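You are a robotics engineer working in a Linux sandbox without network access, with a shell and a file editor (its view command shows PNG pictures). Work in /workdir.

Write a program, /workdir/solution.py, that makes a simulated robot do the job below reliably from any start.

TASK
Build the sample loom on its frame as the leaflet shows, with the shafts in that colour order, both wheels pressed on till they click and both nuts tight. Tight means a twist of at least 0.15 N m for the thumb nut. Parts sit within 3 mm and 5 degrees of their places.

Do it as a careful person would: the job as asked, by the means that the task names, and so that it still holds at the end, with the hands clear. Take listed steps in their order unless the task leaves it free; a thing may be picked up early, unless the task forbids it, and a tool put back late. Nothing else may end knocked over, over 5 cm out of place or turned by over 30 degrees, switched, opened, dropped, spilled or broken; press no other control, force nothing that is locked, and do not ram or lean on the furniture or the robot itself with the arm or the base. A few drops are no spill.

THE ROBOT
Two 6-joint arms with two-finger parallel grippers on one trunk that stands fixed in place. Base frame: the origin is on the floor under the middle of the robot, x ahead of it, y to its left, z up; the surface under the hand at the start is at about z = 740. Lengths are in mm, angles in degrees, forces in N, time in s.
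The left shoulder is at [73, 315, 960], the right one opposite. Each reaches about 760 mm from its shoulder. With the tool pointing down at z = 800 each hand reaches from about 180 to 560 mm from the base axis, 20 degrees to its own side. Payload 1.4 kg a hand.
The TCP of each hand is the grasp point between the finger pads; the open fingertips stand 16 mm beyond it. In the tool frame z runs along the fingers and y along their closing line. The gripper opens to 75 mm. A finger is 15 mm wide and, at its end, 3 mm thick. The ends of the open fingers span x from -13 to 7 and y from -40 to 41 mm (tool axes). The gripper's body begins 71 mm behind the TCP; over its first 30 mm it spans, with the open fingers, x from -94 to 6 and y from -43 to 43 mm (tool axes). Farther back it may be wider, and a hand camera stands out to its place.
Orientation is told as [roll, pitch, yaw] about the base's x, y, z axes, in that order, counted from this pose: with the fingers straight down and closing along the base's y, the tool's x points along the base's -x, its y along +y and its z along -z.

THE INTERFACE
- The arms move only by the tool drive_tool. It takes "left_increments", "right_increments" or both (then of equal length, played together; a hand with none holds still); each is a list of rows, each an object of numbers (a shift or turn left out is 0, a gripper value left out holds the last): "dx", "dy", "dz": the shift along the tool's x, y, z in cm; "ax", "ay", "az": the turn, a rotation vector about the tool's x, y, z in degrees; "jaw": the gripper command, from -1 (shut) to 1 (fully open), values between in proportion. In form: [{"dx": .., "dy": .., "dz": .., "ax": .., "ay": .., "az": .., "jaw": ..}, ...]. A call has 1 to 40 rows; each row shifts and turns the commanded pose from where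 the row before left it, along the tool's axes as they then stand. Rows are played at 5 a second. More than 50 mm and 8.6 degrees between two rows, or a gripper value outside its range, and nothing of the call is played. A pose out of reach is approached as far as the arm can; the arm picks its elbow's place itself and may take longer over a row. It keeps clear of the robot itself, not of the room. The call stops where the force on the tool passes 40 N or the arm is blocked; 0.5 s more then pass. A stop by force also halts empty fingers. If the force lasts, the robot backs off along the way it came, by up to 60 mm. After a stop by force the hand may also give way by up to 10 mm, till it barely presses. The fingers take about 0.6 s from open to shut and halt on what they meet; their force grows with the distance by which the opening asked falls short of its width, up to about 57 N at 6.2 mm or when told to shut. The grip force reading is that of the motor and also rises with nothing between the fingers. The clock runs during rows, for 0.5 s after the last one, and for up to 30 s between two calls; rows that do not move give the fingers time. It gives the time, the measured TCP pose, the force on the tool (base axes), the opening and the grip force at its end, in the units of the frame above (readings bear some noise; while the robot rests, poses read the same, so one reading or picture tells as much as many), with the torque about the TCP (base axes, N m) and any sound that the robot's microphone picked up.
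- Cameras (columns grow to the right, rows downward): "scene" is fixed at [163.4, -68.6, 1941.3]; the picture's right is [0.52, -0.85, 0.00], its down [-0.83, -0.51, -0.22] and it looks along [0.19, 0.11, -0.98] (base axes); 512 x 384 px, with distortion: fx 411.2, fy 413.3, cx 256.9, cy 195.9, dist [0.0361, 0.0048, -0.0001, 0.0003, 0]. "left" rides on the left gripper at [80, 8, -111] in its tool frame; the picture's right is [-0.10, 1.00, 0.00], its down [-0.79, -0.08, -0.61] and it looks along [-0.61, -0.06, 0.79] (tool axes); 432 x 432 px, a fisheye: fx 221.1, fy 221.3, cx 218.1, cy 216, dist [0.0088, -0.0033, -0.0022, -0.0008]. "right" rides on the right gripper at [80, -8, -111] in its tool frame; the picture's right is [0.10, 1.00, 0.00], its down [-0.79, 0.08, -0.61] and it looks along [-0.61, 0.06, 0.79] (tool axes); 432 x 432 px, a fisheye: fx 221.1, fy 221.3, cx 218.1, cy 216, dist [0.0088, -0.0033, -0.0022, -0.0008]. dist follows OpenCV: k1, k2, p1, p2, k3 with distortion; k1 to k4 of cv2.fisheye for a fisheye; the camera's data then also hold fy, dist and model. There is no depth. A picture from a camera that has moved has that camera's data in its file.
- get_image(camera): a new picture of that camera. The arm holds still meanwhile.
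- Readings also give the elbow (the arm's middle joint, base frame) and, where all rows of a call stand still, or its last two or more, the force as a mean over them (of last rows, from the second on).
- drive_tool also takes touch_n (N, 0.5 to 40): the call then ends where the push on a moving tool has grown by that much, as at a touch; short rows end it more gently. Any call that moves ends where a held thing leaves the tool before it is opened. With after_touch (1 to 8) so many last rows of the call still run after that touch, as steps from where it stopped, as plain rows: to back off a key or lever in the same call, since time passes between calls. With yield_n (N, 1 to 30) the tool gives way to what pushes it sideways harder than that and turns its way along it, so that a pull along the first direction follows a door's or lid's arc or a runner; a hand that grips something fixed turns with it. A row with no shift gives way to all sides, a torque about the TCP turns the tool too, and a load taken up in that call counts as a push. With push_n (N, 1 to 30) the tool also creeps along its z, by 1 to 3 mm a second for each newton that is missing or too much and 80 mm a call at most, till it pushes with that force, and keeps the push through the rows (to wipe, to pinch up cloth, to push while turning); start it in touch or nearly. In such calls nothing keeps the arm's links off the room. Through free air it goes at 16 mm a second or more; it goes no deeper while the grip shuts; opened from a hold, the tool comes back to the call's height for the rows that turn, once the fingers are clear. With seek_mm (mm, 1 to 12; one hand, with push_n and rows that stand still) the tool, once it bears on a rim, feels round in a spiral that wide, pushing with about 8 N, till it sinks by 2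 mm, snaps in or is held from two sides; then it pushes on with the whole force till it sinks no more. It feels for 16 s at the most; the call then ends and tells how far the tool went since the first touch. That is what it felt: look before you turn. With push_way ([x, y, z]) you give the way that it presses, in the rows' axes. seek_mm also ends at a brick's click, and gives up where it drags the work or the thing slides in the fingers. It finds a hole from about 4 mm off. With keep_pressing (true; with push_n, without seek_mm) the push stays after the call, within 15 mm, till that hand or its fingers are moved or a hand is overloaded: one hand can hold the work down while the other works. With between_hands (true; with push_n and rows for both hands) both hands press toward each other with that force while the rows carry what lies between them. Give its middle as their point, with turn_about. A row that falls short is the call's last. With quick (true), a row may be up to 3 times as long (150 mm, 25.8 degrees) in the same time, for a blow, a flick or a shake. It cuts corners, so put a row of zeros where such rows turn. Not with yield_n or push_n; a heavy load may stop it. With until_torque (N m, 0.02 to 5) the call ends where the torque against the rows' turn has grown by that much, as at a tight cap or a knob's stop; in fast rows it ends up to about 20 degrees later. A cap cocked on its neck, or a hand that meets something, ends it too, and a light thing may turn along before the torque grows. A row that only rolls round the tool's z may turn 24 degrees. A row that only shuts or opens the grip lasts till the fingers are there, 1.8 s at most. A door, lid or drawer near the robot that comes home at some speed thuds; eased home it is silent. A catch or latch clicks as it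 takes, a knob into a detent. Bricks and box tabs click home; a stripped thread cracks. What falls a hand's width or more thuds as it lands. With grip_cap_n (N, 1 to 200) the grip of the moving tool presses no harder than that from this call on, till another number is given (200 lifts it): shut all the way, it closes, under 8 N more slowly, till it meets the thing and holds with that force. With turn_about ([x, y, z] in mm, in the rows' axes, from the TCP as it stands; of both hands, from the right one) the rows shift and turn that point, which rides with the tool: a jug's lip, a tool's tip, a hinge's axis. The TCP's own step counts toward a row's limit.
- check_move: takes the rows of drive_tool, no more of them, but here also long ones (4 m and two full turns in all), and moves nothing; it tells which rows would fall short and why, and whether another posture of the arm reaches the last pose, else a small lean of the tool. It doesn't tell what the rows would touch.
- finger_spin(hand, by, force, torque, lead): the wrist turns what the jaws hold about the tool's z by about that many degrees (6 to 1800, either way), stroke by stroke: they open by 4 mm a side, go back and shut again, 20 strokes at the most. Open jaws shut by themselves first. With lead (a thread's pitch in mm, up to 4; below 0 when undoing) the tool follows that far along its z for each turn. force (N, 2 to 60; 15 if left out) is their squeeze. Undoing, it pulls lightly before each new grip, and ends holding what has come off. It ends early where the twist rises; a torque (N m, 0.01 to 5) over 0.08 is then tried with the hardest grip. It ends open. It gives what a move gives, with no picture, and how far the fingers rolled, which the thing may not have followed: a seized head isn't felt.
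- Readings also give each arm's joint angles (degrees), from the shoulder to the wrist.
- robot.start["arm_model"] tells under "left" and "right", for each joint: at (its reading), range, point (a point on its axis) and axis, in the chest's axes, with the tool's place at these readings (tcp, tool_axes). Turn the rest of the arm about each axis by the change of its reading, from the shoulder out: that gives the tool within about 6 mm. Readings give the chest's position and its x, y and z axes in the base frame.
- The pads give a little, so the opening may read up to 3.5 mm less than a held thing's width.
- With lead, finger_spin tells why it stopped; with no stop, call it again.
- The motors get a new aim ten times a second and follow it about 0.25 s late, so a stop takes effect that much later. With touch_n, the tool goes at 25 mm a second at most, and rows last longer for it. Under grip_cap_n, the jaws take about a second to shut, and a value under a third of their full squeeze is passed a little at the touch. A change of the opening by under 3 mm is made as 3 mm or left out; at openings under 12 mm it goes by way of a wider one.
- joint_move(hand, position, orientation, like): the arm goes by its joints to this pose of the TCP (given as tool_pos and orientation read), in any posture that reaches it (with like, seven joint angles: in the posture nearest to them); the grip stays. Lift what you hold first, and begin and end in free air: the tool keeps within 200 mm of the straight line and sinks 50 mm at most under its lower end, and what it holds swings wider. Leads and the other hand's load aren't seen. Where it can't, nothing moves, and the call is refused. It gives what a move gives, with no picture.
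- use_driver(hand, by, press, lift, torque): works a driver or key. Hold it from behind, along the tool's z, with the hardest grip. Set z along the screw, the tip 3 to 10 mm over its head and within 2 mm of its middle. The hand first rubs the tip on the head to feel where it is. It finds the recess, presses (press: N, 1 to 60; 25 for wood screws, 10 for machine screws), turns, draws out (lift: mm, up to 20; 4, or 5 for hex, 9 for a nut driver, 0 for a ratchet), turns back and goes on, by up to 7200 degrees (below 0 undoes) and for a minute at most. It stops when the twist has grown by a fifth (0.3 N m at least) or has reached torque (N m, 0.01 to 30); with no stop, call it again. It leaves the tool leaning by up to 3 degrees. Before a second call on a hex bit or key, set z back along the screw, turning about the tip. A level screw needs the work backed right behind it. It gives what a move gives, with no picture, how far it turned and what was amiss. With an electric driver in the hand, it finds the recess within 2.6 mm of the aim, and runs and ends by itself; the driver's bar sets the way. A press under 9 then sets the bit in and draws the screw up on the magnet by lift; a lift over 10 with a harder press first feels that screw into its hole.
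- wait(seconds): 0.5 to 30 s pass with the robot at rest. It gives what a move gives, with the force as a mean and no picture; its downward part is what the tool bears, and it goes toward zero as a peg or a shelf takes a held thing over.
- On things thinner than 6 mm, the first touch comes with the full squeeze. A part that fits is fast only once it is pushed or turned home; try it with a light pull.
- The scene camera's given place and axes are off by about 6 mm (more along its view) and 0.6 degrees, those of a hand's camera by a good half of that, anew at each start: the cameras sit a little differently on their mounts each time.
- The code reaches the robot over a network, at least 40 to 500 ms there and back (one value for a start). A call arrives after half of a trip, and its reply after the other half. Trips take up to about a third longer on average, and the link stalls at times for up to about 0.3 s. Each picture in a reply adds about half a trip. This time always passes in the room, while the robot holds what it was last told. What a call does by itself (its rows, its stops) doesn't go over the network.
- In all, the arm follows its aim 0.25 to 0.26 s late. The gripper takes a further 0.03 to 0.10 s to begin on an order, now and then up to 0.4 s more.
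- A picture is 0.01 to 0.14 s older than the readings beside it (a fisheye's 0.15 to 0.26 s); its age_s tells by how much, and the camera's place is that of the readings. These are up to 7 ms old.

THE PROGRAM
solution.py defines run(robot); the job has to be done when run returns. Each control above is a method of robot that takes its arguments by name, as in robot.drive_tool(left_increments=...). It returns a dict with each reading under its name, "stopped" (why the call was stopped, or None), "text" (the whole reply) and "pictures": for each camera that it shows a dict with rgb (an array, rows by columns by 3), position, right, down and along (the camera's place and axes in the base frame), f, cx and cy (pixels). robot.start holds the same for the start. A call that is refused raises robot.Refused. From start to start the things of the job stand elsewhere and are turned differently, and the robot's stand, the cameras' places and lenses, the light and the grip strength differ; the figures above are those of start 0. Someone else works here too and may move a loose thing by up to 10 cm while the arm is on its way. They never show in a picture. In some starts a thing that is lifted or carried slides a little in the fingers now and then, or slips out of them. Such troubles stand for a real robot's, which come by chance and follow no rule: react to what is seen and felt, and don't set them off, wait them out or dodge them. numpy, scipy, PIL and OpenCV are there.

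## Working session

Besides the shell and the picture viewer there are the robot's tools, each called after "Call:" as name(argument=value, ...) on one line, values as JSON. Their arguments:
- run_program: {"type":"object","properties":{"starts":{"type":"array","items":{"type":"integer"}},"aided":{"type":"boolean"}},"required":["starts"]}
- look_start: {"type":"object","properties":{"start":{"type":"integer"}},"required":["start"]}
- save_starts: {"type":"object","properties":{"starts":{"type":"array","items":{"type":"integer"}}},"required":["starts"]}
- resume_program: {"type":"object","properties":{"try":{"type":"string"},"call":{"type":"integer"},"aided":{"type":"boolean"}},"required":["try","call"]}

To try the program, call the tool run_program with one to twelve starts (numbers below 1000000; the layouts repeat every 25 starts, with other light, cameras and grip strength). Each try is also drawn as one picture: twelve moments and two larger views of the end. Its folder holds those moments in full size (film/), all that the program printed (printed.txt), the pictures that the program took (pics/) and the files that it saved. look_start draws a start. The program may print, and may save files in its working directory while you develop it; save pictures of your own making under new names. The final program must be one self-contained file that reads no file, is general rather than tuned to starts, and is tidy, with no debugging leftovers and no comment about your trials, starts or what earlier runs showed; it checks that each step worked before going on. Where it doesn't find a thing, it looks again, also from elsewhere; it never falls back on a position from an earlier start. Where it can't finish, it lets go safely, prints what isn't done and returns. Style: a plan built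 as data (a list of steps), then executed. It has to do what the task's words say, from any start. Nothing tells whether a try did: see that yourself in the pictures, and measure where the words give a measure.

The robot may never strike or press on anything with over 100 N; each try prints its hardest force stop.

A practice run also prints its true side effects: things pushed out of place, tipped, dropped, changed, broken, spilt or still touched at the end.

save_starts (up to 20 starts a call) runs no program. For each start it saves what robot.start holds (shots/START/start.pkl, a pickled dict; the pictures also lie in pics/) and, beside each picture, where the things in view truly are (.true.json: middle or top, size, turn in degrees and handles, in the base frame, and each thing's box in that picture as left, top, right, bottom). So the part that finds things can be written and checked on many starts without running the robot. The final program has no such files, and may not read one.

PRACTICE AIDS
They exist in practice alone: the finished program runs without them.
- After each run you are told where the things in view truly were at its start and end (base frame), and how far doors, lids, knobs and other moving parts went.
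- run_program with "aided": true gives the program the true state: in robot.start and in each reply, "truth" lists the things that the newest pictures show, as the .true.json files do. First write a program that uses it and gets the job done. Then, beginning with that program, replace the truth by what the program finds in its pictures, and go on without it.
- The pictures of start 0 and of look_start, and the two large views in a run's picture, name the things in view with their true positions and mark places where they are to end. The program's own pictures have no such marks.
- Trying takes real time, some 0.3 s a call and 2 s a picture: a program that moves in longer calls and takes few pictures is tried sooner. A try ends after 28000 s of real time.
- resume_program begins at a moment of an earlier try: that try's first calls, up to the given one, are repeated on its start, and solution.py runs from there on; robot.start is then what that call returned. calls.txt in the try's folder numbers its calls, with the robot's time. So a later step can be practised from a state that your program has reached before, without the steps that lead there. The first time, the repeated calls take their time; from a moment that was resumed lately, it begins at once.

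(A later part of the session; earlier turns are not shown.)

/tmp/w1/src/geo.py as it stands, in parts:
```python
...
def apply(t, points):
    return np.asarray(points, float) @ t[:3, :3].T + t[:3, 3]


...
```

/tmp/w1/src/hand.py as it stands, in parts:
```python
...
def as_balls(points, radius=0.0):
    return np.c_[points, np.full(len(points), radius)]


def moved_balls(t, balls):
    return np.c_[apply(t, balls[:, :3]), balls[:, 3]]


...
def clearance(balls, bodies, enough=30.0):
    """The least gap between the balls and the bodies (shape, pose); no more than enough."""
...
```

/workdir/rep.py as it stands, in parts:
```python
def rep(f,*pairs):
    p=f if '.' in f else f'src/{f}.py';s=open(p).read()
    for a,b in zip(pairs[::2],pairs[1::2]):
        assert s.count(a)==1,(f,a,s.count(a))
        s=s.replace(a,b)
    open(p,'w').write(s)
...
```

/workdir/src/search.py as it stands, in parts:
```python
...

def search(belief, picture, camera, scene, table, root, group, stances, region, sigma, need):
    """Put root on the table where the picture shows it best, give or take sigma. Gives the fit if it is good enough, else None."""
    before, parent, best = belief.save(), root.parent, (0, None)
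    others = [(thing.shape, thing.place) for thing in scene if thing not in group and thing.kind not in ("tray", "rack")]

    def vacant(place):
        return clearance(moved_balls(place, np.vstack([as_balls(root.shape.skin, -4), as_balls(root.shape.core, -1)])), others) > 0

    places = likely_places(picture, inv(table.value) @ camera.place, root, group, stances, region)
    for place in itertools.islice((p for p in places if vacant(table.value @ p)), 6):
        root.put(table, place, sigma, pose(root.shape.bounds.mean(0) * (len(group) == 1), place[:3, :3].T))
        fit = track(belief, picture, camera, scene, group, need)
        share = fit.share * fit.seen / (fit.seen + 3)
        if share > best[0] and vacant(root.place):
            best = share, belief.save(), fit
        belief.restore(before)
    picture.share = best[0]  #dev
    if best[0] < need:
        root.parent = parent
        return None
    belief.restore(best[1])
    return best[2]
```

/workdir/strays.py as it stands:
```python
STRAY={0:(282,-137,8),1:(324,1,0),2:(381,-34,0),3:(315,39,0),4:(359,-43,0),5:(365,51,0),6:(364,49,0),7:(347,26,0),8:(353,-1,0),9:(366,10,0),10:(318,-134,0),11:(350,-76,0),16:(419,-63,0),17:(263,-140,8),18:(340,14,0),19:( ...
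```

```bash
cd /workdir && sed -n 1,380p src/build.py
```

```text
from steps import *

# ---------------------------------------------------------------- taking parts and fitting them
IN_JAWS, SLID, SLID_FAR = spread((1.2, 0.7, 1.2), (0.8, 2.0, 0.8)), spread((0.5, 0.1, 0.5), (0.15, 0.5, 0.15)), spread((6, 0.5, 6), (1, 9, 1))
SEATED = spread((0.5, 0.7, 0.3), (0.3, 0.3, 0.4))
# For fits unlike the rest: how near (mm) the aim has to be, how far past the way in the stroke aims, and how far down counts as in.
FITS = {"roller": (1.8, 18, 6), "wheel": (1.1, 9, 4), "nut": (0.9, 8, 3)}
RANGE_GUESSES = 0, -2.2, 2.2, -4.4, 4.4
THREAD, SWEEP_STEP, NUT_ROOM, TIGHT = 5.0, 8, 42, 0.2
ATTEMPTS, REPEATS, INSECURE = 9, 4, 100.0
RACK_PULLS, OUT_OF_PLACE = (0, 32, 50, 70, 95, 115), 30
WORK_AREA = np.array([(-165, -620), (180, 640)])


class Builder(Bench):
    def __init__(self, robot):
        super().__init__(robot)
        self.placed, self.vouched, self.scatter, self.rack_stood = set(), set(), 0.0, None

    def varied(self, grasps):
        """The grasps with their costs shaken up, the more so the more attempts at a step have failed."""
        extra = {grasp.family: self.scatter * self.rng.uniform() for grasp in grasps}
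        return [grasp._replace(cost=grasp.cost + extra[grasp.family]) for grasp in grasps]

    def way_home(self, step):
        return self.frame.place[:3, :3] @ step.way

    def hover(self, step):
        """From the seat back to where the part is lined up (room axes)."""
        return -self.way_home(step) * (62 if step.part == "castle top" else step.depth + 16)

    def seat(self, step, height=0.0):
        """The part's pose at a height short of its seat, led by where its mates truly are."""
        seat = self.frame.place @ shifted(step.seat, -step.way * height)
        points = apply(seat, [point for point, _ in step.mates])
        led = np.array([point if mate == "frame" else self.lead(mate, point) for point, (_, mate) in zip(points, step.mates)])
        way = self.way_home(step)
        led -= np.outer((led - points) @ way, way)
        turn = rot(np.cross(unit(points[-1] - points[0]), unit(led[-1] - led[0])))
        return pose(led.mean(0) + turn @ (seat[:3, 3] - points.mean(0)), turn @ seat[:3, :3])

    def lead(self, name, point):
        """Where a point goes that belongs to a fitted part, given how that part truly sits."""
        nominal = self.frame.place @ SEATS[name]
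        return apply(self.parts[name].place @ self.nearest_turn(self.parts[name], nominal) @ inv(nominal), point)

    @staticmethod
    def nearest_turn(part, place):
        """The symmetry of a part that brings it nearest to a pose."""
        turn = part.place[:3, :3].T @ place[:3, :3]
        if part.kind in ROUND_ABOUT:
            axis = ROUND_ABOUT[part.kind]
            *vector, scalar = Rotation.from_matrix(turn).as_quat()
            return pose(turn=rot(axis * 2 * np.arctan2(axis @ vector, scalar)))
        return max((s for s, _ in symmetries(part.kind)), key=lambda s: np.trace(s[:3, :3].T @ turn))

    def access(self, arm, step, grasps=None):
        """How well an arm can fit a part by these grasps, or by the one it has."""
        part, screwed = self.parts[step.part], step.finish == "screw"
        seat = self.seat(step, THREAD * screwed)
        turns = np.array([seat @ yawed(0, 0, 0, -a) @ inv(seat) for a in range(10, 150, 10)])

        def short_sweep(q):
            return (1 - np.cumprod(arm.solve(turns @ forward(arm.hand, q))[1] > 4)).sum() / 5

        return Access(arm, part.kind, seat, grasps or [arm.grasp._replace(tool=inv(part.value))],
                      functools.partial(placing_stops, self.hover(step) - Z * THREAD * screwed, turns[1:2] if screwed else []),
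                      self.bodies(part), short_sweep if screwed else None, spare=1.0 if grasps else 0.3)

    def picking(self, part, place, grasps, snug=False):
        """How well each arm can take a part from a place; snug, with less room all round."""
        room, run, spare = (9.0, 36.0, 0.6) if snug else (JAW_ROOM, BACK_OFF, 1.0)
        grasps, stops = [g._replace(room=room, run=run) for g in grasps], functools.partial(picking_stops, room=room, run=run)
        return [Access(arm, part.kind, place, grasps, stops, self.bodies(part), spare=spare) for arm in self.arms.values()]

    def chain(self, step):
        """The holds, in order, that take a part from where it is to its seat; none if it has to be laid down first."""
        part = self.parts[step.part]
        grasps, bodies = self.varied(grasps_on(part.kind, part.shape)), self.bodies(part)
        placing = [self.access(arm, step, grasps) for arm in self.arms.values()]

        def passed_on(firsts):
            return [] if part.kind == "nut" else relay(part, firsts, [hold for access in placing for hold in access.holds(2)], bodies)

        if isinstance(part.parent, Arm):
            held = [Hold(0.0, part.parent, part.parent.grasp._replace(tool=inv(part.value)))]
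            usable = held if self.access(part.parent, step).holds(0) else []
            return (held[0].grasp.cost < INSECURE and usable) or passed_on(held) or usable
        firsts = []
        for snug in (False, True):
            picking = self.picking(part, part.place, grasps, snug)
            direct = direct_holds(picking, placing)
            if direct and direct[0].cost < PASS_COST + 4:
                return direct
            firsts += [hold for access in picking for hold in access.holds(1)]
            chains = [chain for chain in (direct, passed_on(firsts)) if chain]
            if chains:
                return min(chains, key=lambda chain: sum(hold.cost + PASS_COST for hold in chain))
        if not firsts:
            raise Trouble("found no way to take hold of it")
        return [min(firsts, key=lambda hold: hold.cost)]

    def lose(self, part):
        """Give up the belief that a part is held, or lies where it lay."""
        for arm in self.arms.values():
            arm.load = None if arm.load is part else arm.load
        part.put(self.table, inv(self.table.place) @ part.place, ON_SOMETHING)
        self.scene = [thing for thing in self.scene if thing is not part]
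        self.placed.discard(part)
        self.vouched.discard(part)

    @staticmethod
    def grips(arm, grasp):
        return -5 < arm.opening - grasp.width < 3.5

    def check_grip(self, arm, grasp):
        if not self.grips(arm, grasp):
            raise Trouble(f"the {arm.hand} hand does not hold it")

    @staticmethod
    def downward(arm):
        """The way (tool axes) in which its weight would slide a part along the pads."""
        return unit(-arm.place[2, :3] * (1, 0, 1))

    def look_held(self, arm, *helpers, doubt=SLID):
        """Look at what a hand holds; if it is not seen as expected, search for it between the pads."""
        self.check_grip(arm, arm.grasp)
        slides = [self.downward(arm) * slide for slide in (11, 22)] * (arm.load.kind not in ("nut", "wheel"))
        fit = self.look([arm, *helpers], arm.load, [doubt, SLID_FAR], inv(arm.load.value), slides)
        if fit.seen > 25 and fit.share < ABSENT + 0.05:
            self.find_in_hand(arm, max(fit.share + 0.2, PRESENT))

    def find_in_hand(self, arm, need):
        """Search for a part that has slid down or swung round between the pads; tells whether it was found."""
        part, (picture,) = arm.load, self.snap(arm)
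        held, before, about, down = part.value, self.belief.save(), pose((-2, 0, 6)), self.downward(arm)
        best, fingers = (need, before), [hand_balls(max(round(arm.opening) + extra, 0), 4) for extra in (8, -3)]
        for slide, angle in itertools.product(range(0, 71, 10), range(-90, 91, 12)):
            place = about @ pose(turn=rot(Y * angle * DEG)) @ inv(about) @ shifted(held, down * slide)
            wide, narrow = (clearance(balls, [(part.shape, place)], 5) for balls in fingers)
            if wide > -1 and narrow < 2:
                part.put(arm, place, np.zeros(6))
                part.loosen(SLID_FAR, inv(place))
                fit = track(self.belief, picture, arm.camera, self.scene, [part])
                best = max(best, (fit.share * fit.seen / (fit.seen + 5), self.belief.save()), key=lambda option: option[0])
                self.belief.restore(before)
        self.belief.restore(best[1])
        self.note("in hand?", best[0], offset(held, part.value) / spread(1, 1))
        return best[0] > need

    def close_on(self, part, hold, **options):
        """From in front of a part: look, go in and shut the jaws on it. Gives the tool's pose on the part."""
        arm, grasp, viewers = hold.arm, hold.grasp, [hold.arm]

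        def tool_at(distance):
            return backed(part.place @ grasp.tool, distance, grasp.back)

        def check(first):
            doubts, axes = resting_doubts(part, 4, 3)
            fit = self.look(viewers, part, [doubts[0] if first else STEADY, doubts[1]], axes)
            if fit.seen > 12 and fit.share < ABSENT + 0.05 and part not in self.vouched and not isinstance(part.parent, Arm):
                raise Trouble("it is not where it was")
            return fit.seen

        if check(True) < 15 and arm.other.load is None:
            self.watch(arm.other, part, [part.shape.bounds.mean(0)], [tool_at(0), shifted(tool_at(0), Z * 2 * LIFT)])
            viewers.append(arm.other)
            check(False)
        if min(clearance(balls_of(arm, q), self.bodies(part)) for q in arm.reach([tool_at(24), tool_at(0)])) < 0.3:
            raise Trouble("there is too little room round it")
        arm.stroke(tool_at(grasp.run), tool_at(24), 0.7)
        check(False)
        if arm.miss(tool_at(24)) > 4:
            arm.stroke(tool_at(grasp.run), tool_at(24), 0.7)
        for allowed in (2.6, 3.5, 4.5) if part.kind == "nut" else (3.5, 3.5, 4.5):
            arm.stroke(tool_at(min(grasp.run, 38)), tool_at(0))
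            miss = offset(tool_at(0), arm.place)
            self.note("closing", miss / spread(1, 1), arm.trim / DEG)
            if np.linalg.norm(miss[:3] * (1, 1, 0.7)) < allowed:
                arm.set_jaws(0, **options)
                return nudged(grasp.tool, miss * (1, 0, 1, 0, 1, 0))
            arm.glide(backed(arm.place, 30, grasp.back))
            arm.stroke(tool_at(grasp.run), tool_at(24), 0.7)
        raise Trouble("the jaws did not get round it")

    def come_to(self, part, hold):
        self.move(hold.arm, backed(part.place @ hold.grasp.tool, hold.grasp.run, hold.grasp.back), min(hold.grasp.width + hold.grasp.room, 75))

    @staticmethod
    def attach(part, hold, tool):
        part.put(hold.arm, inv(tool), IN_JAWS, tool)
        hold.arm.load, hold.arm.grasp = part, hold.grasp

    def pick(self, part, hold, up):
        """Take a part and draw it clear, along a direction."""
        arm, self.lay[part] = hold.arm, inv(self.table.place) @ part.place
        self.park(arm.other)
        self.come_to(part, hold)
        tool = self.close_on(part, hold)
        self.check_grip(arm, hold.grasp)
        self.attach(part, hold, tool)
        skin = apply(part.place, part.shape.skin)
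        rise = next((h for h in np.arange(LIFT, 180, 10) if clearance(as_balls(skin + up * h), self.bodies(), 7) > 6), LIFT)
        arm.glide(shifted(arm.place, up * rise))
        self.look_held(arm)

    def pass_over(self, part, giver, taker):
        place = meeting_place(giver, taker, part.shape, self.bodies())
        if place is None:
            raise Trouble("found no place to pass it from hand to hand")
        self.park(taker.arm)
        self.move(giver.arm, place @ giver.grasp.tool)
        self.look_held(giver.arm)
        self.come_to(part, taker)
        self.look_held(giver.arm, taker.arm)
        tool = self.close_on(part, taker)
        self.check_grip(taker.arm, taker.grasp)
        try:
            self.open_jaws(giver.arm)
        finally:
            self.attach(part, taker, tool)
        giver.arm.glide(backed(giver.arm.place, max(BACK_OFF, giver.grasp.depth + 20)))
        self.look_held(taker.arm, giver.arm)

    def make_way(self, part):
        """Draw the rack toward the robot as far as it takes to get at a part that lies behind it."""
        rack, grasps, costs = self.fixtures["rack"], grasps_on(part.kind, part.shape), []
        stands = rack.value
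        for pull in RACK_PULLS:
            rack.value = shifted(stands, -X * pull)
            free = clearance(as_balls(apply(rack.place, rack.shape.skin)), [(STAND, np.eye(4)), (self.frame.shape, self.frame.place)]) > 6
            holds = [hold for access in self.picking(part, part.place, grasps) for hold in access.holds(1)] if free or not pull else []
            costs.append(min([hold.cost for hold in holds], default=np.inf) + (2.5 + pull / 40) * (pull > 0))
        rack.value = stands
        if np.argmin(costs):
            self.rack_stood = stands if self.rack_stood is None else self.rack_stood
            self.slide_rack(-X * (RACK_PULLS[np.argmin(costs)] + 3))

    def slide_rack(self, shift):
        rack = self.fixtures["rack"]
        others = self.bodies(rack, *(thing for thing in self.scene if thing.parent is rack))

        def hindrance(arm, q):
            tool = shifted(forward(arm.hand, q), shift)
            ends, margins = arm.solve(np.array([tool, backed(tool)]))
            return 12 / margins.min() if margins.min() > 4 and min(clearance(balls_of(arm, end), others) for end in ends) > 8 else np.inf

        holds = [hold for arm in self.arms.values() for hold in Access(
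            arm, "rack", rack.place, self.varied(grasps_on("rack", rack.shape)), lambda *way: picking_stops(*way)[:3], self.bodies(),
            functools.partial(hindrance, arm)).holds(2)]
        if not holds:
            raise Trouble("found no way to slide the rack")
        _, arm, _ = hold = min(holds, key=lambda hold: hold.cost)
        self.vouched.add(rack)
        self.park(arm.other)
        self.come_to(rack, hold)
        self.close_on(rack, hold)
        self.check_grip(arm, hold.grasp)
        start, goal = arm.place, shifted(arm.place, shift)
        try:
            for lead in (0, 0.7, 1.0):
                short = (goal - arm.place)[:3, 3] * (1, 1, 0)
                if np.linalg.norm(short) > 7:
                    arm.glide(shifted(goal, lead * short.clip(-20, 20)), 3.0)
            arm.relax()
        finally:
            rack.value = shifted(rack.value, (arm.place - start)[:3, 3] * (1, 1, 0))
        self.open_jaws(arm, rack)
        self.look([arm], rack, [PUSHED, ON_TABLE])
        self.withdraw(arm)
        self.note("slid", shift, offset(self.rack_stood, rack.value) / spread(1, 1))

    def put_rack_back(self):
        """Return the rack to where it stood if it was drawn far from there."""
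        for _ in range(3 * (self.rack_stood is not None)):
            shift = (self.rack_stood - self.fixtures["rack"].value)[:3, 3] * (1, 1, 0)
            if np.linalg.norm(shift) > OUT_OF_PLACE:
                self.slide_rack(shift)

    def free_places(self, arm):
        """Places on the table or in the tray, beside the loom, where an arm can lay down what it holds; each with its tool pose."""
        part, bodies, grasp = arm.load, self.bodies(), arm.grasp._replace(tool=inv(arm.load.value))
        stances, area = stances_of(part, [Z] if part.kind == "nut" else resting_ups(part)), self.frame.value[:2, 3] + WORK_AREA
        for height, _ in itertools.product((-4.5, 8, 30), range(1500)):
            spot = self.rng.uniform(*area)
            floor = 300 - cast(bodies, self.table.place @ pose((*spot, TABLE_Z + 300)), -Z[None])[0][0]
            place = self.table.place @ shifted(stances[self.rng.integers(len(stances))], (*spot, floor + height))
            skin = apply(place, part.shape.skin)
            if floor < 10 and ((skin[:, :2] > area[0]) & (skin[:, :2] < area[1])).all() and all(
                    clearance(as_balls(skin + shift), bodies, 1) > 0.3 for shift in (15 * X, -15 * X, 15 * Y, -15 * Y)):
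                cost, turn = Access(arm, part.kind, place, [grasp], picking_stops, bodies).best(0)
                if np.isfinite(cost):
                    yield shifted(place @ turn, -Z * (height + 6)), place @ turn @ grasp.tool

    def set_down(self, arm, step=None):
        """Lay down what a hand holds; with a step, where it can best be taken from again for that."""
        part, places = arm.load, list(itertools.islice(self.free_places(arm), 25 if step else 1))
        if not places:
            raise Trouble("found no place to lay it down")
        if step:
            grasps = grasps_on(part.kind, part.shape)
            placing = [self.access(other, step, grasps) for other in self.arms.values()]
            places.sort(key=lambda option: sum(hold.cost - 1000 for hold in direct_holds(self.picking(part, option[0], grasps), placing)))
        place, tool = places[0]
        self.park(arm.other)
        self.move(arm, shifted(tool, Z * LIFT))
        arm.stroke(shifted(tool, Z * LIFT), shifted(tool, Z * 20), 0.7)
        arm.stroke(shifted(tool, Z * 35), tool)
        self.lay[part] = inv(self.table.place) @ shifted(place, (arm.place - tool)[:3, 3] * (1, 1, 0))
        self.lose(part)
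        self.open_jaws(arm)
        arm.glide(backed(arm.place, BACK_OFF, arm.grasp.back))

    def fetch(self, step):
        """Get the part into the hand that will fit it."""
        part = self.parts[step.part]
        for _ in range(7):
            if part not in self.scene:
                self.find_again(part)
            if part.kind == "nut" and part.parent is self.table and part.value[2, 3] < TABLE_Z + 4:
                self.make_way(part)
            chain = self.chain(step)
            self.note("chain", chain)
            if not isinstance(part.parent, Arm):
                self.pick(part, chain[0], -self.way_home(step) if part.parent is self.frame else self.table.place[:3, 2])
            elif not chain:
                self.set_down(part.parent, step)
            elif len(chain) == 1:
                return chain[0].arm
            else:
                self.pass_over(part, *chain[:2])
        raise Trouble("could not get a hold on it that suits its place")

    def line_up(self, step, arm):
        """Bring the held part in front of its seat, with the other hand's camera on it; gives its tool pose by height."""
        part, helper = arm.load, arm.other
        turn = self.access(arm, step).best(0)[1]

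        def tool_at(height):
            """For that height, or for the nearest lower one if that is beyond the arm."""
            tools = np.array([self.seat(step, h) @ turn @ inv(part.value) for h in (height, *np.arange(height - 3, step.depth + 6, -3))])
            return tools[np.argmax(arm.solve(tools)[1] > 1.5)]

        self.park(helper)
        self.move(arm, tool_at(np.linalg.norm(self.hover(step)) + 10))
        self.look_held(arm)
        arm.glide(tool_at(step.depth + 8))
        way = [tool_at(step.depth + 29), tool_at(step.depth / 2), tool_at(0), backed(tool_at(0), 40, arm.grasp.back)]
        self.watch(helper, part, [point for point, _ in step.mates], way)
        return tool_at

    def misses(self, step):
        """For each mating point: how far it is beside its way in, and how far short of its seat (frame axes)."""
        part = self.parts[step.part]
        points, seat = [point for point, _ in step.mates], self.seat(step)
        now = apply(part.place @ self.nearest_turn(part, seat), points)
        heights = (apply(seat, points) - now) @ self.frame.place[:3, :3] @ step.way
        wanted = apply(self.seat(step, np.clip(heights.mean(), 0, step.depth)), points)
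        aside = (now - wanted) @ self.frame.place[:3, :3]
        return aside - np.outer(aside @ step.way, step.way), heights

    def height(self, step):
        return self.misses(step)[1].max()

    def gauge(self, step, arm, doubt=SLID):
        self.look_held(arm, arm.other, doubt=doubt)
        aside, heights = self.misses(step)
        self.note("   at", aside[:, :2] if step.way[2] else aside, heights, arm.trim / DEG)
        return np.linalg.norm(aside, axis=1).max(), heights

    def enter(self, step, arm, tool_at):
        """Rehearse the stroke just short of the way in, then carry it through; where it lands on the rim, aim anew.

        A stroke that lands as aimed and still fails is tried nearer or farther, since that is what the hand's camera tells least well."""
        mouth, arm.trim, aim_off = step.depth, np.zeros(6), np.zeros(3)
        near, through, inside = FITS.get(arm.load.kind, (1.8, 9, 6))
        for learn in (0.7, 0.5, 0.4):
            arm.stroke(tool_at(mouth + 29), tool_at(mouth + 7), learn)
            aside, heights = self.gauge(step, arm, STEADY)
            if aside < near and np.ptp(heights) < 3:
```

```bash
cd /workdir && sed -n 380,740p src/build.py; cat src/main.py src/steps.py
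```

```text
            if aside < near and np.ptp(heights) < 3:
                break
        way = self.way_home(step)
        sight = unit(np.cross(way, np.cross(arm.load.place[:3, 3] - arm.camera.place[:3, 3], way)))
        guesses = [sight * mm for mm in RANGE_GUESSES]

        def guessed(height):
            return shifted(tool_at(height), guesses[0])

        for hop in range(len(guesses)):
            arm.stroke(*(shifted(guessed(height), aim_off) for height in (mouth + 25, mouth - through)))
            self.note("entered", *self.misses(step), len(guesses))
            landed = self.frame.place[:3, :3] @ self.misses(step)[0].mean(0) - guesses[0]
            if self.height(step) > mouth - inside:
                self.work_in(step, arm, guessed, min(2.0 + 0.5 * hop, 3.5), 0.8 + 0.08 * hop)
            if self.height(step) < mouth - inside:
                return True
            arm.relax()
            arm.glide(tool_at(mouth + 10), 4.0)
            aim_off -= 0.7 * landed
            if np.linalg.norm(landed) < near + 0.7:
                guesses.pop(0)
        return False

    def contact(self, step, arm):
        """Where the held part meets its mates (tool axes), how far apart they are from there, and its way home (room axes)."""
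        points = apply(arm.load.value @ self.nearest_turn(arm.load, self.seat(step)), [point for point, _ in step.mates])
        return points.mean(0), np.linalg.norm(points[0] - points.mean(0)), self.way_home(step)

    def work_in(self, step, arm, tool_at, force, size):
        """Press the part along its way with a force while rocking it about, so that it finds its way in."""
        point, span, way = self.contact(step, arm)
        tool, ahead = tool_at(self.misses(step)[1].mean()), self.frame.place[:3, 0]
        sizes = size * np.r_[0, np.linspace(0.3, 1, 20), 0.5, 0, 0]
        sides = [r * rot(way * 0.8 * k) @ ahead for k, r in enumerate(sizes)]
        spins = [r * np.sin(0.5 * k) * way * (span > 20) for k, r in enumerate(sizes)]
        about = pose(apply(tool, point))
        joints = arm.reach([about @ pose(2 * side, rot(1.5 * spin / max(span, 60))) @ inv(about) @ tool for side, spin in zip(sides, spins)])
        arm.follow([arm.aim(q) + arm.strain(q, point, force * (way + 0.5 * side), 0.4 * force * span * spin)
                    for q, side, spin in zip(joints, sides, spins)])
        self.frame.loosen(PUSHED / 12)
        self.note("worked", force, *self.misses(step))

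    def send_home(self, step, arm, tool_at):
        """Lower a part that is at its way in, working it on where it sticks; tells whether it got to its seat."""
        point, _, way = self.contact(step, arm)
        stride, stalls = np.clip(7 * arm.softness(point, way), 14, 50), 0
        for _ in range(24):
            before = self.height(step)
            entered = before < step.depth - 7
            if entered and not stalls:
                arm.glide(tool_at(before - stride if before > stride + 8 else -3 if before < stride else 8), 3.0)
                self.note("glided", *self.misses(step))
            else:
                self.work_in(step, arm, tool_at, 2.0 + stalls, 0.4 if entered else 0.8 + 0.2 * stalls)
            stalls = 0 if self.height(step) < before - 2.5 else stalls + 1
            if self.height(step) < 2.0 or stalls == 3:
                self.gauge(step, arm)
                if self.height(step) < 2.0 or stalls == 3:
                    break
        return self.height(step) < 4.0

    def turning(self, arm, step, tools, push):
        """Commands that take an arm through tool poses round a stud while it bears down on the nut."""
        joints = arm.reach(tools)
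        heading, point = np.tanh(np.gradient(joints, axis=0) / (0.1 * DEG)), apply(inv(tools[0]), self.seat(step)[:3, 3])
        return [arm.aim(q) + arm.lag() * h + arm.strain(q, point, -Z * push) for q, h in zip(joints, heading)]

    def sweep(self, arm, step, tools):
        """The leading part of these tool poses round a stud that an arm can reach with room to spare."""
        (joints, margin), bodies = arm.solve(tools), self.bodies(self.parts[step.part])
        return tools[:next((k for k, q in enumerate(joints) if margin[k] < 5 or clearance(arm_balls(arm.hand, q, NUT_ROOM), bodies, 4) < 3), None)]

    def press_down(self, step, arm, tool_at):
        """Press a nut down its stud as far as the thread; tells whether it is on the stud, not beside it, and far enough to stay."""
        self.work_in(step, arm, tool_at, 3.0, 0.5)
        aside, heights = self.gauge(step, arm)
        return aside < 5.0 and heights.max() < step.depth - 3

    def start_thread(self, step, arm, tool_at):
        self.park(arm.other)
        seat, tool = self.seat(step), tool_at(self.height(step))
        tools = self.sweep(arm, step, np.array([seat @ yawed(0, 0, 0, -a) @ inv(seat) @ tool for a in range(0, 100, 5)]))
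        if len(tools) > 2:
            arm.follow(self.turning(arm, step, tools, 3.0))

    def longest_sweep(self, step):
        """The arm that can turn a nut farthest in one stroke, and the tool poses of that stroke."""
        rings = self.seat(step, 1.0) @ np.array([yawed(0, 0, 0, -a) for a in range(0, 540, SWEEP_STEP)])
        options = []
        for arm, grasp in itertools.product(self.arms.values(), map(nut_grasp, range(-56, 57, 4))):
            tools = rings @ grasp.tool
            reached, above = (arm.solve(shifted(tools, Z * height))[1] > 6 for height in (0, 35))
            options += [(np.cumprod(reached[k:k + 22]).sum() - 4 * grasp.cost, 4 * grasp.cost, arm, tools[k:k + 22])
                        for k in range(360 // SWEEP_STEP) if above[k]]
        best = 0, None, None
        for bound, cost, arm, tools in sorted(options, key=lambda option: -option[0]):
            if bound > best[0]:
                tools = self.sweep(arm, step, tools)
                best = max(best, (len(tools) - cost, arm, tools), key=lambda option: option[0])
        if best[1] is None:
            raise Trouble("found no way to turn it")
        return best[1:]

    def screw_down(self, step):
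        """Turn a nut stroke by stroke with a light grip till it resists, then tighten it with a firm one; both slip before harm is done."""
        nut, (arm, tools) = self.parts[step.part], self.longest_sweep(step)
        tools, whole = inv(self.seat(step)) @ tools, np.arange(len(tools))
        short = whole[max(len(tools) // 2 - 3, 0):][:4]
        self.note("sweep", arm.hand, len(tools) * SWEEP_STEP, tools[0, :3, 2])

        def stroke(way, grip):
            """Swing back with open jaws, shut them and turn along a way; gives the twist (N m) at its end."""
            at = np.argmin([arm.miss(self.seat(step) @ tool) for tool in tools])
            back = np.linspace(at, way[0], abs(at - way[0]) + 2).round().astype(int)
            arm.follow(self.turning(arm, step, self.seat(step) @ tools[back], 0))
            if grip:
                arm.set_jaws(0, grip_cap_n=grip)
            try:
                if grip and abs(arm.opening - 27) > 3.5:
                    raise Trouble("the jaws missed it")
                path = self.turning(arm, step, self.seat(step) @ tools[way], 1.5)
                arm.follow(path + path[-1:] * 4 * (way is short))
                lever = (arm.place[:3, 3] - nut.place[:3, 3]) / 1000
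                twist = arm.reply[arm.hand + "_torque"][2] + np.cross(lever, arm.reply[arm.hand + "_wrist_force"])[2]
                self.note("   stroke", len(way), grip, twist, arm.opening, arm.reply[arm.hand + "_gripper_force"], (arm.command - arm.q) / DEG * 10)
                return twist
            except Slip:
                return np.nan
            finally:
                arm.play([arm.q, arm.q], NUT_ROOM, grip_cap_n=200)

        def in_sight():
            fit = self.look([arm], nut, [spread((0.2, 0.2, 1.5), 0.1), spread((2, 2, 3), 1)])
            self.note("nut at", *self.misses(step))
            return fit.seen < 12 or fit.share > ABSENT

        self.park(arm.other)
        self.move(arm, self.seat(step, 35) @ tools[0], NUT_ROOM)
        if not in_sight() and nut not in self.vouched:
            raise Trouble("it is not on its stud")
        arm.glide(self.seat(step) @ tools[0])
        idle, firm, resisted = stroke(short, 0), 46, 0
        for count in range(int(12 * 360 / SWEEP_STEP / len(whole))):
            resisted = resisted + 1 if stroke(whole, 20) > idle + 0.1 else 0
            if resisted or count % 4 == 3:
                arm.refresh()
                in_sight()
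            if resisted > 5:
                break
            if self.height(step) < (2.4 + 0.4 * resisted if resisted else 1.3):
                twist = stroke(short, firm) - idle
                if twist > TIGHT:
                    nut.put(self.frame, step.seat, SEATED)
                    return self.withdraw(arm)
                firm = 200 if twist > TIGHT / 2 else firm
        raise Trouble("it did not get tight")

    def insert(self, step, arm):
        """Bring the held part into its seat, or a nut onto its thread."""
        tool_at = self.line_up(step, arm)
        for _ in range(2):
            if self.enter(step, arm, tool_at):
                if step.finish != "screw" and self.send_home(step, arm, tool_at):
                    return
                if step.finish == "screw" and self.press_down(step, arm, tool_at):
                    with contextlib.suppress(Trouble):
                        self.start_thread(step, arm, tool_at)
                    return
                arm.relax()
                arm.glide(tool_at(step.depth + 12), 4.0)
        raise Trouble("it would not go in")

    def press_on(self, step):
        """Squeeze a wheel and the rail behind it between the jaws till it clicks."""
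        wheel = self.parts[step.part]

        def clicked():
            return "snap" in self.sounds or "click" in self.sounds

        def off_rail(arm, q):
            x, _, z = apply(inv(self.frame.place) @ forward(arm.hand, q), (-1, 0, 11))
            return 0.0 if z < RAIL_TOP - 4 and abs(x - step.seat[0, 3]) > 10 else 2.5 if z < RAIL_TOP + 2 else np.inf

        if not clicked():
            holds = [hold for arm in self.arms.values() for hold in Access(
                arm, "wheel", wheel.place, self.varied(pinches()), lambda *way: picking_stops(*way)[:3], self.bodies(),
                functools.partial(off_rail, arm), 0.8).holds(1)]
            if not holds:
                raise Trouble("found no way to press it on")
            _, arm, grasp = hold = min(holds, key=lambda hold: hold.cost)
            self.note("chain", [hold])
            self.park(arm.other)
            self.come_to(wheel, hold)
            self.close_on(wheel, hold, grip_cap_n=20)
            for force in (30, 40, 200):
                self.note("pinch", arm.opening, arm.reply[arm.hand + "_gripper_force"])
                if not clicked():
                    arm.set_jaws(0, grip_cap_n=force)
            arm.play([arm.command, arm.q, arm.q], grasp.width + JAW_ROOM, grip_cap_n=200)
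            self.withdraw(arm)
        if not clicked():
            raise Trouble("it did not click")

    def check_seat(self, step, viewers, slack):
        """Look whether a part sits no more than slack short of its seat; a doubtful view is followed by others."""
        part, sightings, avoid = self.parts[step.part], [], None
        for _ in range(3):
            viewers = viewers or [self.see(part, avoid)]
            fit = self.look(viewers, part, [spread(0.5, 0.3), spread(3, 2)])
            aside, heights = self.misses(step)
            self.note("seated?", aside, heights, fit.seen, fit.share)
            if fit.seen > 12 and fit.share > 0.45 and heights.max() < slack and np.abs(aside).max() < 5:
                return self.vouched.add(part)
            sightings += [fit.share > 0.45] * int(fit.seen > 12)
            avoid, viewers = viewers[0].camera.place[:3, 3], None
        if len(sightings) > 1:
            self.placed.discard(part)
            if not any(sightings):
                self.lose(part)
            raise Trouble("it does not sit in its place")

    def leave(self, step, arm, place=None):
        """Let go of a part that is in its seat."""
        part = arm.load
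        with contextlib.suppress(Trouble):
            arm.relax()
        part.put(self.frame, inv(self.frame.place) @ (part.place if place is None else place), LYING_STILL)
        self.placed.add(part)
        self.vouched.discard(part)
        self.open_jaws(arm, part)
        self.withdraw(arm)

    def look_in_seat(self, step):
        """See whether a part that was lost near its seat has dropped into it."""
        part = self.parts[step.part]
        last = part.value
        part.put(self.frame, step.seat @ inv(self.nearest_turn(part, self.seat(step))), LYING_STILL)
        self.scene.append(part)
        try:
            if self.confirm(part, shift=4) and self.within(step, 4, step.depth - 1):
                self.placed.add(part)
        finally:
            if part not in self.placed:
                self.lose(part)
                part.value = last

    def attempt(self, step, again):
        """One try at a step, from whatever state its part is in."""
        part, viewers = self.parts[step.part], None
        if again and part not in self.scene and not step.finish and self.within(step, 120, step.depth + 120):
            self.look_in_seat(step)
        if part not in self.placed:
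            if again and part in self.scene and not isinstance(part.parent, Arm):
                self.vouched.add(part)
                if not self.confirm(part):
                    self.lose(part)
            arm = self.fetch(step)
            self.insert(step, arm)
            self.leave(step, arm)
            viewers = [arm, arm.other]
        if step.finish != "screw" or not viewers:
            self.check_seat(step, viewers, {"press": 9, "screw": step.depth - 1}.get(step.finish, 2.6))
        if step.finish == "screw":
            return self.screw_down(step)
        part.put(self.frame, step.seat @ inv(self.nearest_turn(part, self.frame.place @ step.seat)), SEATED)
        if step.finish == "press":
            self.press_on(step)

    def within(self, step, aside, height):
        """Whether a part is no farther than this beside its way in and short of its seat."""
        return np.abs(self.misses(step)[0]).max() < aside and -9 < self.height(step) < height

    def check_load(self, step, arm):
        """Shut the jaws again and find out what has become of the part that they held."""
        part = arm.load
        with contextlib.suppress(Trouble):
            arm.set_jaws(0, grip_cap_n=200)
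        if self.grips(arm, arm.grasp):
            self.look_held(arm)
        elif self.within(step, 5, step.depth - 2):
            seat = self.seat(step, self.height(step) if step.finish else 0)
            self.leave(step, arm, seat @ inv(self.nearest_turn(part, seat)))
        elif arm.opening > 2.5 and self.find_in_hand(arm, PRESENT):
            arm.grasp = arm.grasp._replace(width=arm.opening + 1, cost=INSECURE)
        else:
            self.lose(part)
            self.open_jaws(arm)

    def recover(self, step, regrasp):
        """After trouble: see what the hands still hold, draw empty hands back, and draw a held part back from its seat."""
        for arm in sorted(self.arms.values(), key=lambda arm: arm.load is not None):
            with contextlib.suppress(Trouble):
                if arm.load is not None:
                    self.check_load(step, arm)
                elif clearance(balls_of(arm, None, 0), self.bodies() + self.loads()) < 14:
                    self.open_jaws(arm)
            with contextlib.suppress(Trouble):
                if arm.load is None:
                    self.withdraw(arm)
                    continue
                arm.grasp = arm.grasp._replace(cost=INSECURE) if regrasp else arm.grasp
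                if self.within(step, 25, step.depth + 8):
                    arm.relax()
                    arm.glide(shifted(arm.place, -self.way_home(step) * (step.depth + 12 - self.height(step))), 4.0)

    def persist(self, step, action):
        """Try an action till it comes off or seems hopeless; gives what went wrong in the end, or None."""
        reasons = []
        while len(reasons) < ATTEMPTS and all(reasons.count(reason) < REPEATS for reason in reasons):
            self.scatter = min(0.7 * len(reasons), 2.0)
            try:
                return action(bool(reasons))
            except (Trouble, np.linalg.LinAlgError) as trouble:
                self.note("TROUBLE", str(trouble))
                print(f"Trouble with the {step.part}: {trouble}.")
                reasons.append(str(trouble))
                self.recover(step, regrasp=reasons.count(reasons[-1]) > 1 and not isinstance(trouble, Slip))
        return reasons[-1]

    def carry_out(self, step):
        """Do a step of the plan; gives what went wrong, or None."""
        self.sounds.clear()
        reason = self.persist(step, functools.partial(self.attempt, step))
        for arm in self.arms.values():
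            if arm.load is not None:
                self.persist(step, lambda again: arm.load and self.set_down(arm))
        if self.persist(step, lambda again: self.put_rack_back()):
            print("The rack is not back where it stood.")
            self.rack_stood = None
        return reason

    def review(self):
        """Look over the loom from several sides; gives the steps whose parts no longer sit in their places."""
        steps, doubtful, amiss = [step for step in PLAN if self.parts[step.part] in self.placed], {}, []
        points = np.array([apply(self.parts[step.part].place, self.parts[step.part].shape.bounds.mean(0)) for step in steps])
        weights = np.ones(len(steps))
        for _ in range(3):
            with contextlib.suppress(Trouble):
                arm, shown = self.go_and_see(points, weights)
                weights *= 1 - 0.9 * shown
                picture, = self.snap(arm)
                for thing, fit in self.orient(arm, picture).each.items():
                    if fit.seen > 12:
                        doubtful[thing] = doubtful.get(thing, True) and fit.share < 0.45
        for step in steps:
            if doubtful.get(self.parts[step.part], False):
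                with contextlib.suppress(Trouble):
                    self.check_seat(step, None, 3.5)
                amiss += [step] * (self.parts[step.part] not in self.placed)
        return amiss

    def stand_clear(self):
        for arm in [*self.arms.values()] * 2:
            with contextlib.suppress(Trouble):
                if arm.load is None:
                    self.park(arm)
from build import *


def run(robot):
    builder, undone = Builder(robot), {step.part: "not begun" for step in PLAN}
    try:
        builder.survey()
        for step in PLAN:
            undone[step.part] = builder.carry_out(step)
            if undone[step.part]:
                break
        else:
            for step in builder.review():
                built_in = step.finish or any(mate == step.part for other in PLAN for _, mate in other.mates)
                undone[step.part] = "it may not sit in its place" if built_in else builder.carry_out(step)
    except Trouble as trouble:
        print("Stopped:", trouble)
    builder.stand_clear()
    for part, reason in undone.items():
        if reason:
            print(f"Not done: {part} ({reason})")
    if not any(undone.values()):
        print("The loom is built.")
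from bench import *

# ---------------------------------------------------------------- the leaflet, as data
# part: what to fit; seat: its pose on the frame; way: the direction in which it goes home; depth: how far it goes in;
# mates: points on the part and what each of them enters; finish: what makes it fast.
Step = collections.namedtuple("Step", "part seat way depth mates finish", defaults=[None])
SIDES = {"left": SIDE_Y, "right": -SIDE_Y}
CASTLE_TOP = RAIL_TOP + POST_HEIGHT


def upright(name, x, tenon):
    return [Step(f"{side} {name}", yawed(x, y, RAIL_TOP, 180 * (y < 0)), -Z, TENON, [((t, 0, -TENON), "frame") for t in both(tenon)])
            for side, y in SIDES.items()]


def across(name, x, z, depth, reach, support):
    return Step(name, yawed(x, 0, z), -Z, depth,
                [((0, np.sign(y) * reach, 0), f"{side} {support}" if support else "frame") for side, y in SIDES.items()])


PLAN = [
    *[across(f"{end} roller", x, AXLE_HEIGHT, 31, 110, None) for end, x in ROLLER_X.items()],
    *[Step(f"{end} wheel", yawed(x, -136, AXLE_HEIGHT), Y, 14, [((0, 9, 0), f"{end} roller")], "press") for end, x in ROLLER_X.items()],
    *[across(f"{end} beam", BEAM_X[end], CORNER_TOP, 15, SIDE_Y, None) for end in ("back", "front")],
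    *upright("post", POST_X, 25),
    *[across(f"{colour} shaft", POST_X + GROOVES[colour], RAIL_TOP, POST_HEIGHT, 106, "post") for colour in ("blue", "green", "yellow", "red")],
    across("castle top", POST_X, CASTLE_TOP, 24, SIDE_Y, "post"),
    *[Step(f"{side} nut", yawed(POST_X, y, CASTLE_TOP + 12), -Z, 12, [((0, 0, 0), f"{side} post")], "screw")
      for side, y in reversed(SIDES.items())],
    *upright("beater arm", ARM_X, 7),
    across("reed", ARM_X, RAIL_TOP, ARM_HEIGHT, 106, "beater arm"),
    across("beater cap", ARM_X, RAIL_TOP + ARM_HEIGHT, 13, 117, "beater arm")]
SEATS = {step.part: step.seat for step in PLAN}
```

```bash
cd /workdir && cat > /tmp/e.py <<'EOF'
from rep import *
rep('search', '''def search(belief, picture, camera, scene, table, root, group, stances, region, sigma, need):
    """Put root on the table where the picture shows it best, give or take sigma. Gives the fit if it is good enough, else None."""''',
'''def search(belief, picture, camera, scene, table, root, group, stances, region, sigma, need, ruled_out=()):
    """Put root on the table where the picture shows it best, give or take sigma. Gives the fit if it is good enough, else None."""''',
'''    def vacant(place):
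        return clearance(moved_balls(place, np.vstack([as_balls(root.shape.skin, -4), as_balls(root.shape.core, -1)])), others) > 0
''',
'''    def vacant(place):
        balls = moved_balls(place, np.vstack([as_balls(root.shape.skin, -4), as_balls(root.shape.core, -1)]))
        return clearance(balls, others) > 0 and all(clearance(as_balls(balls[::5, :3]), [(root.shape, other)], 9) > 8 or np.linalg.norm(
            apply(place, root.shape.bounds.mean(0)) - apply(other, root.shape.bounds.mean(0))) > 25 for other in ruled_out)
''')
EOF
grep -n "LOOKALIKES" src/*.py; cat rep.py; sed -n 1,60p mock.py
```

```text
src/bench.py:293:        middle, quarters = LOOKALIKES[part.kind]
src/bench.py:336:                    if part.kind in LOOKALIKES:
src/grasps.py:35:LOOKALIKES = {"arm": (47.5, ((0, 2), (0,), (0, 1, 2, 3))), "post": (72.5, ((0, 2), (0,), (0, 2))),
def rep(f,*pairs):
    p=f if '.' in f else f'src/{f}.py';s=open(p).read()
    for a,b in zip(pairs[::2],pairs[1::2]):
        assert s.count(a)==1,(f,a,s.count(a))
        s=s.replace(a,b)
    open(p,'w').write(s)
def between(f,a,b,new):
    p=f if '.' in f else f'src/{f}.py';s=open(p).read();i=s.index(a);j=s.index(b,i) if b else len(s);open(p,'w').write(s[:i]+new+s[j:])
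"""Kinematic stand-in for the robot, to exercise the program's logic offline."""
import sys; sys.path.insert(0,'/workdir')
from t8 import *
from strays import STRAY
class Mock:
    class Refused(Exception): pass
    def __init__(s,lay,done=0,slips=None,moves=None):
        s.w=w=layout(lay);s.start=dict(R.start);s.t=0;s.slips=dict(slips or {});s.moves=dict(moves or {});s.heard='';s.turns={}
        w.fixtures['leaflet'].value=w.frame.value@yawed(248,-40,0)@LEAFLET_LEAN
        n=w.parts['left nut'];n.value=pose(STRAY.get(lay,(350,-50,0)))
        if n.value[2,3]<4:n.put(w.table,n.place,spread(1,1))
        for st in PLAN[:done]: w.parts[st.part].put(w.frame,st.seat,spread(1,1))
        s.cmd={h:forward(h,a.q) for h,a in w.arms.items()};s.jaw=dict(left=75.,right=75.);s.held=dict(left=None,right=None);s.carried=0;s.twist=0;s.threads={}
        s.names={t:k for k,t in w.parts.items()};s.lens=R.start['pictures']
        p=Picture(s.lens['left']);g=np.stack(np.meshgrid(*[np.arange(0.25,432,1.5)]*2),-1);s.rays={h:Picture(s.lens[h]).rays(g).reshape(-1,3) for h in SIDE}
    def reply(s,stopped=None):
        r=dict(time_s=s.t,stopped=stopped,text=s.heard,pictures={});s.heard=''
        for h,a in s.w.arms.items():
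            t=forward(h,a.q);r.update({h+'_tool_pos':t[:3,3],h+'_orientation':Rotation.from_matrix(t[:3,:3]@POINTING_DOWN).as_euler('xyz',degrees=True),h+'_joint angles':np.insert(a.q/DEG,2,0),h+'_gripper_width':a.opening,h+'_gripper_force':0.,h+'_torque':[0,0,s.twist],h+'_wrist_force':[0,0,0]})
        return r
    def go(s,h):
        a=s.w.arms[h];q,m=inverse(h,s.cmd[h],np.zeros(6))
        if m<-1: s.heard+='out of reach\n'
        t=s.held[h];before=a.place;a.load=t if t in s.names and t.parent is a else None
        d=q-a.sag(a.joints)-a.q;a.q=a.q+np.sign(d)*np.maximum(np.abs(d)-a.lag(),0);s.twist=0
        if t is None: return
        if t in s.names and t.parent is a:
            st=STEP[s.names[t]];aside,hh=s.w.misses(st);floor={'screw':5.5,'press':3}.get(st.finish,0)
            if getattr(s,'inside',None) is t and hh.max()>st.depth or s.held[a.other.hand] is t: s.inside=None
            elif getattr(s,'inside',None) is t or (np.abs(aside).max()<3 and -5<hh.max()<st.depth):
                s.inside=t;seat=s.w.seat(st,max(floor,hh.mean()));a.q=a.reading_at(a.solve(seat@inv(s.w.nearest_turn(t,seat))@inv(t.value))[0])
        if t.kind=='rack': t.value=shifted(t.value,(a.place-before)[:3,3]*(1,1,0))
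        elif t in s.threads:
            s.threads[t]=max(0,s.threads[t]+rotvec(a.place[:3,:3]@before[:3,:3].T)[2]/2/np.pi*3);t.value=shifted(SEATS[s.names[t]],Z*s.threads[t]);s.twist=0.008*s.cap*(s.threads[t]<0.02)
        elif t.parent is a:
            s.carried+=np.linalg.norm((a.place-before)[:3,3]);k=s.names[t]
            if s.slips.get(k) and s.carried>s.slips[k][0]:
                s.slips[k]=s.slips[k][1:];s.drop(h);s.cmd[h]=forward(h,a.q);return 'stopped in row 1: the held thing left the tool'
    def drop(s,h):
        t,w=s.held[h],s.w;s.held[h]=None
        if t is None or t.parent is not w.arms[h]: return
        if s.held[w.arms[h].other.hand] is t: o=w.arms[h].other;t.parent,t.value=o,inv(o.place)@t.place;return
        st=STEP[s.names[t]];p=t.place;t.parent,t.value=w.table,p;aside,hh=w.misses(st)
        if np.abs(aside).max()<5 and -12<hh.max()<st.depth:
            z=6 if st.finish else 0;t.parent,t.value=w.frame,shifted(st.seat,-st.way*z)@inv(w.nearest_turn(t,w.frame.place@st.seat))
            if st.finish=='screw': s.threads[t]=6
            s.inside=None
            return
        B=w.bodies(t);s.inside=None
        ups=resting_ups(t) if t.kind not in ROUND_ABOUT else [Z] if t.kind=='nut' else [unit(p[2,:3]*(1,0,1))]
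        u=max(ups,key=lambda u:p[2,:3]@u);mid=pose(apply(p,t.shape.bounds.mean(0)));t.value=mid@pose(turn=Rotation.align_vectors([Z],[p[:3,:3]@u])[0].as_matrix())@inv(mid)@p
        while clearance(as_balls(apply(t.place,t.shape.skin)),B,2)>0.3 and t.value[2,3]>700: t.value=shifted(t.value,-Z*0.5)
        log('   MOCK dropped',s.names[t],t.place[:3,3])
    def grip(s,h,target):
        a=s.w.arms[h]
        if target>a.opening+0.5:
            if s.held[h] is not None: s.drop(h)
            a.opening=target
        elif s.held[h] is None and target<a.opening-0.5:
            P=np.array([(x,y,z) for x in(-9,-4,0,5) for z in range(-20,17,3) for y in np.arange(-a.opening/2,a.opening/2,0.5)]);hit={}
```

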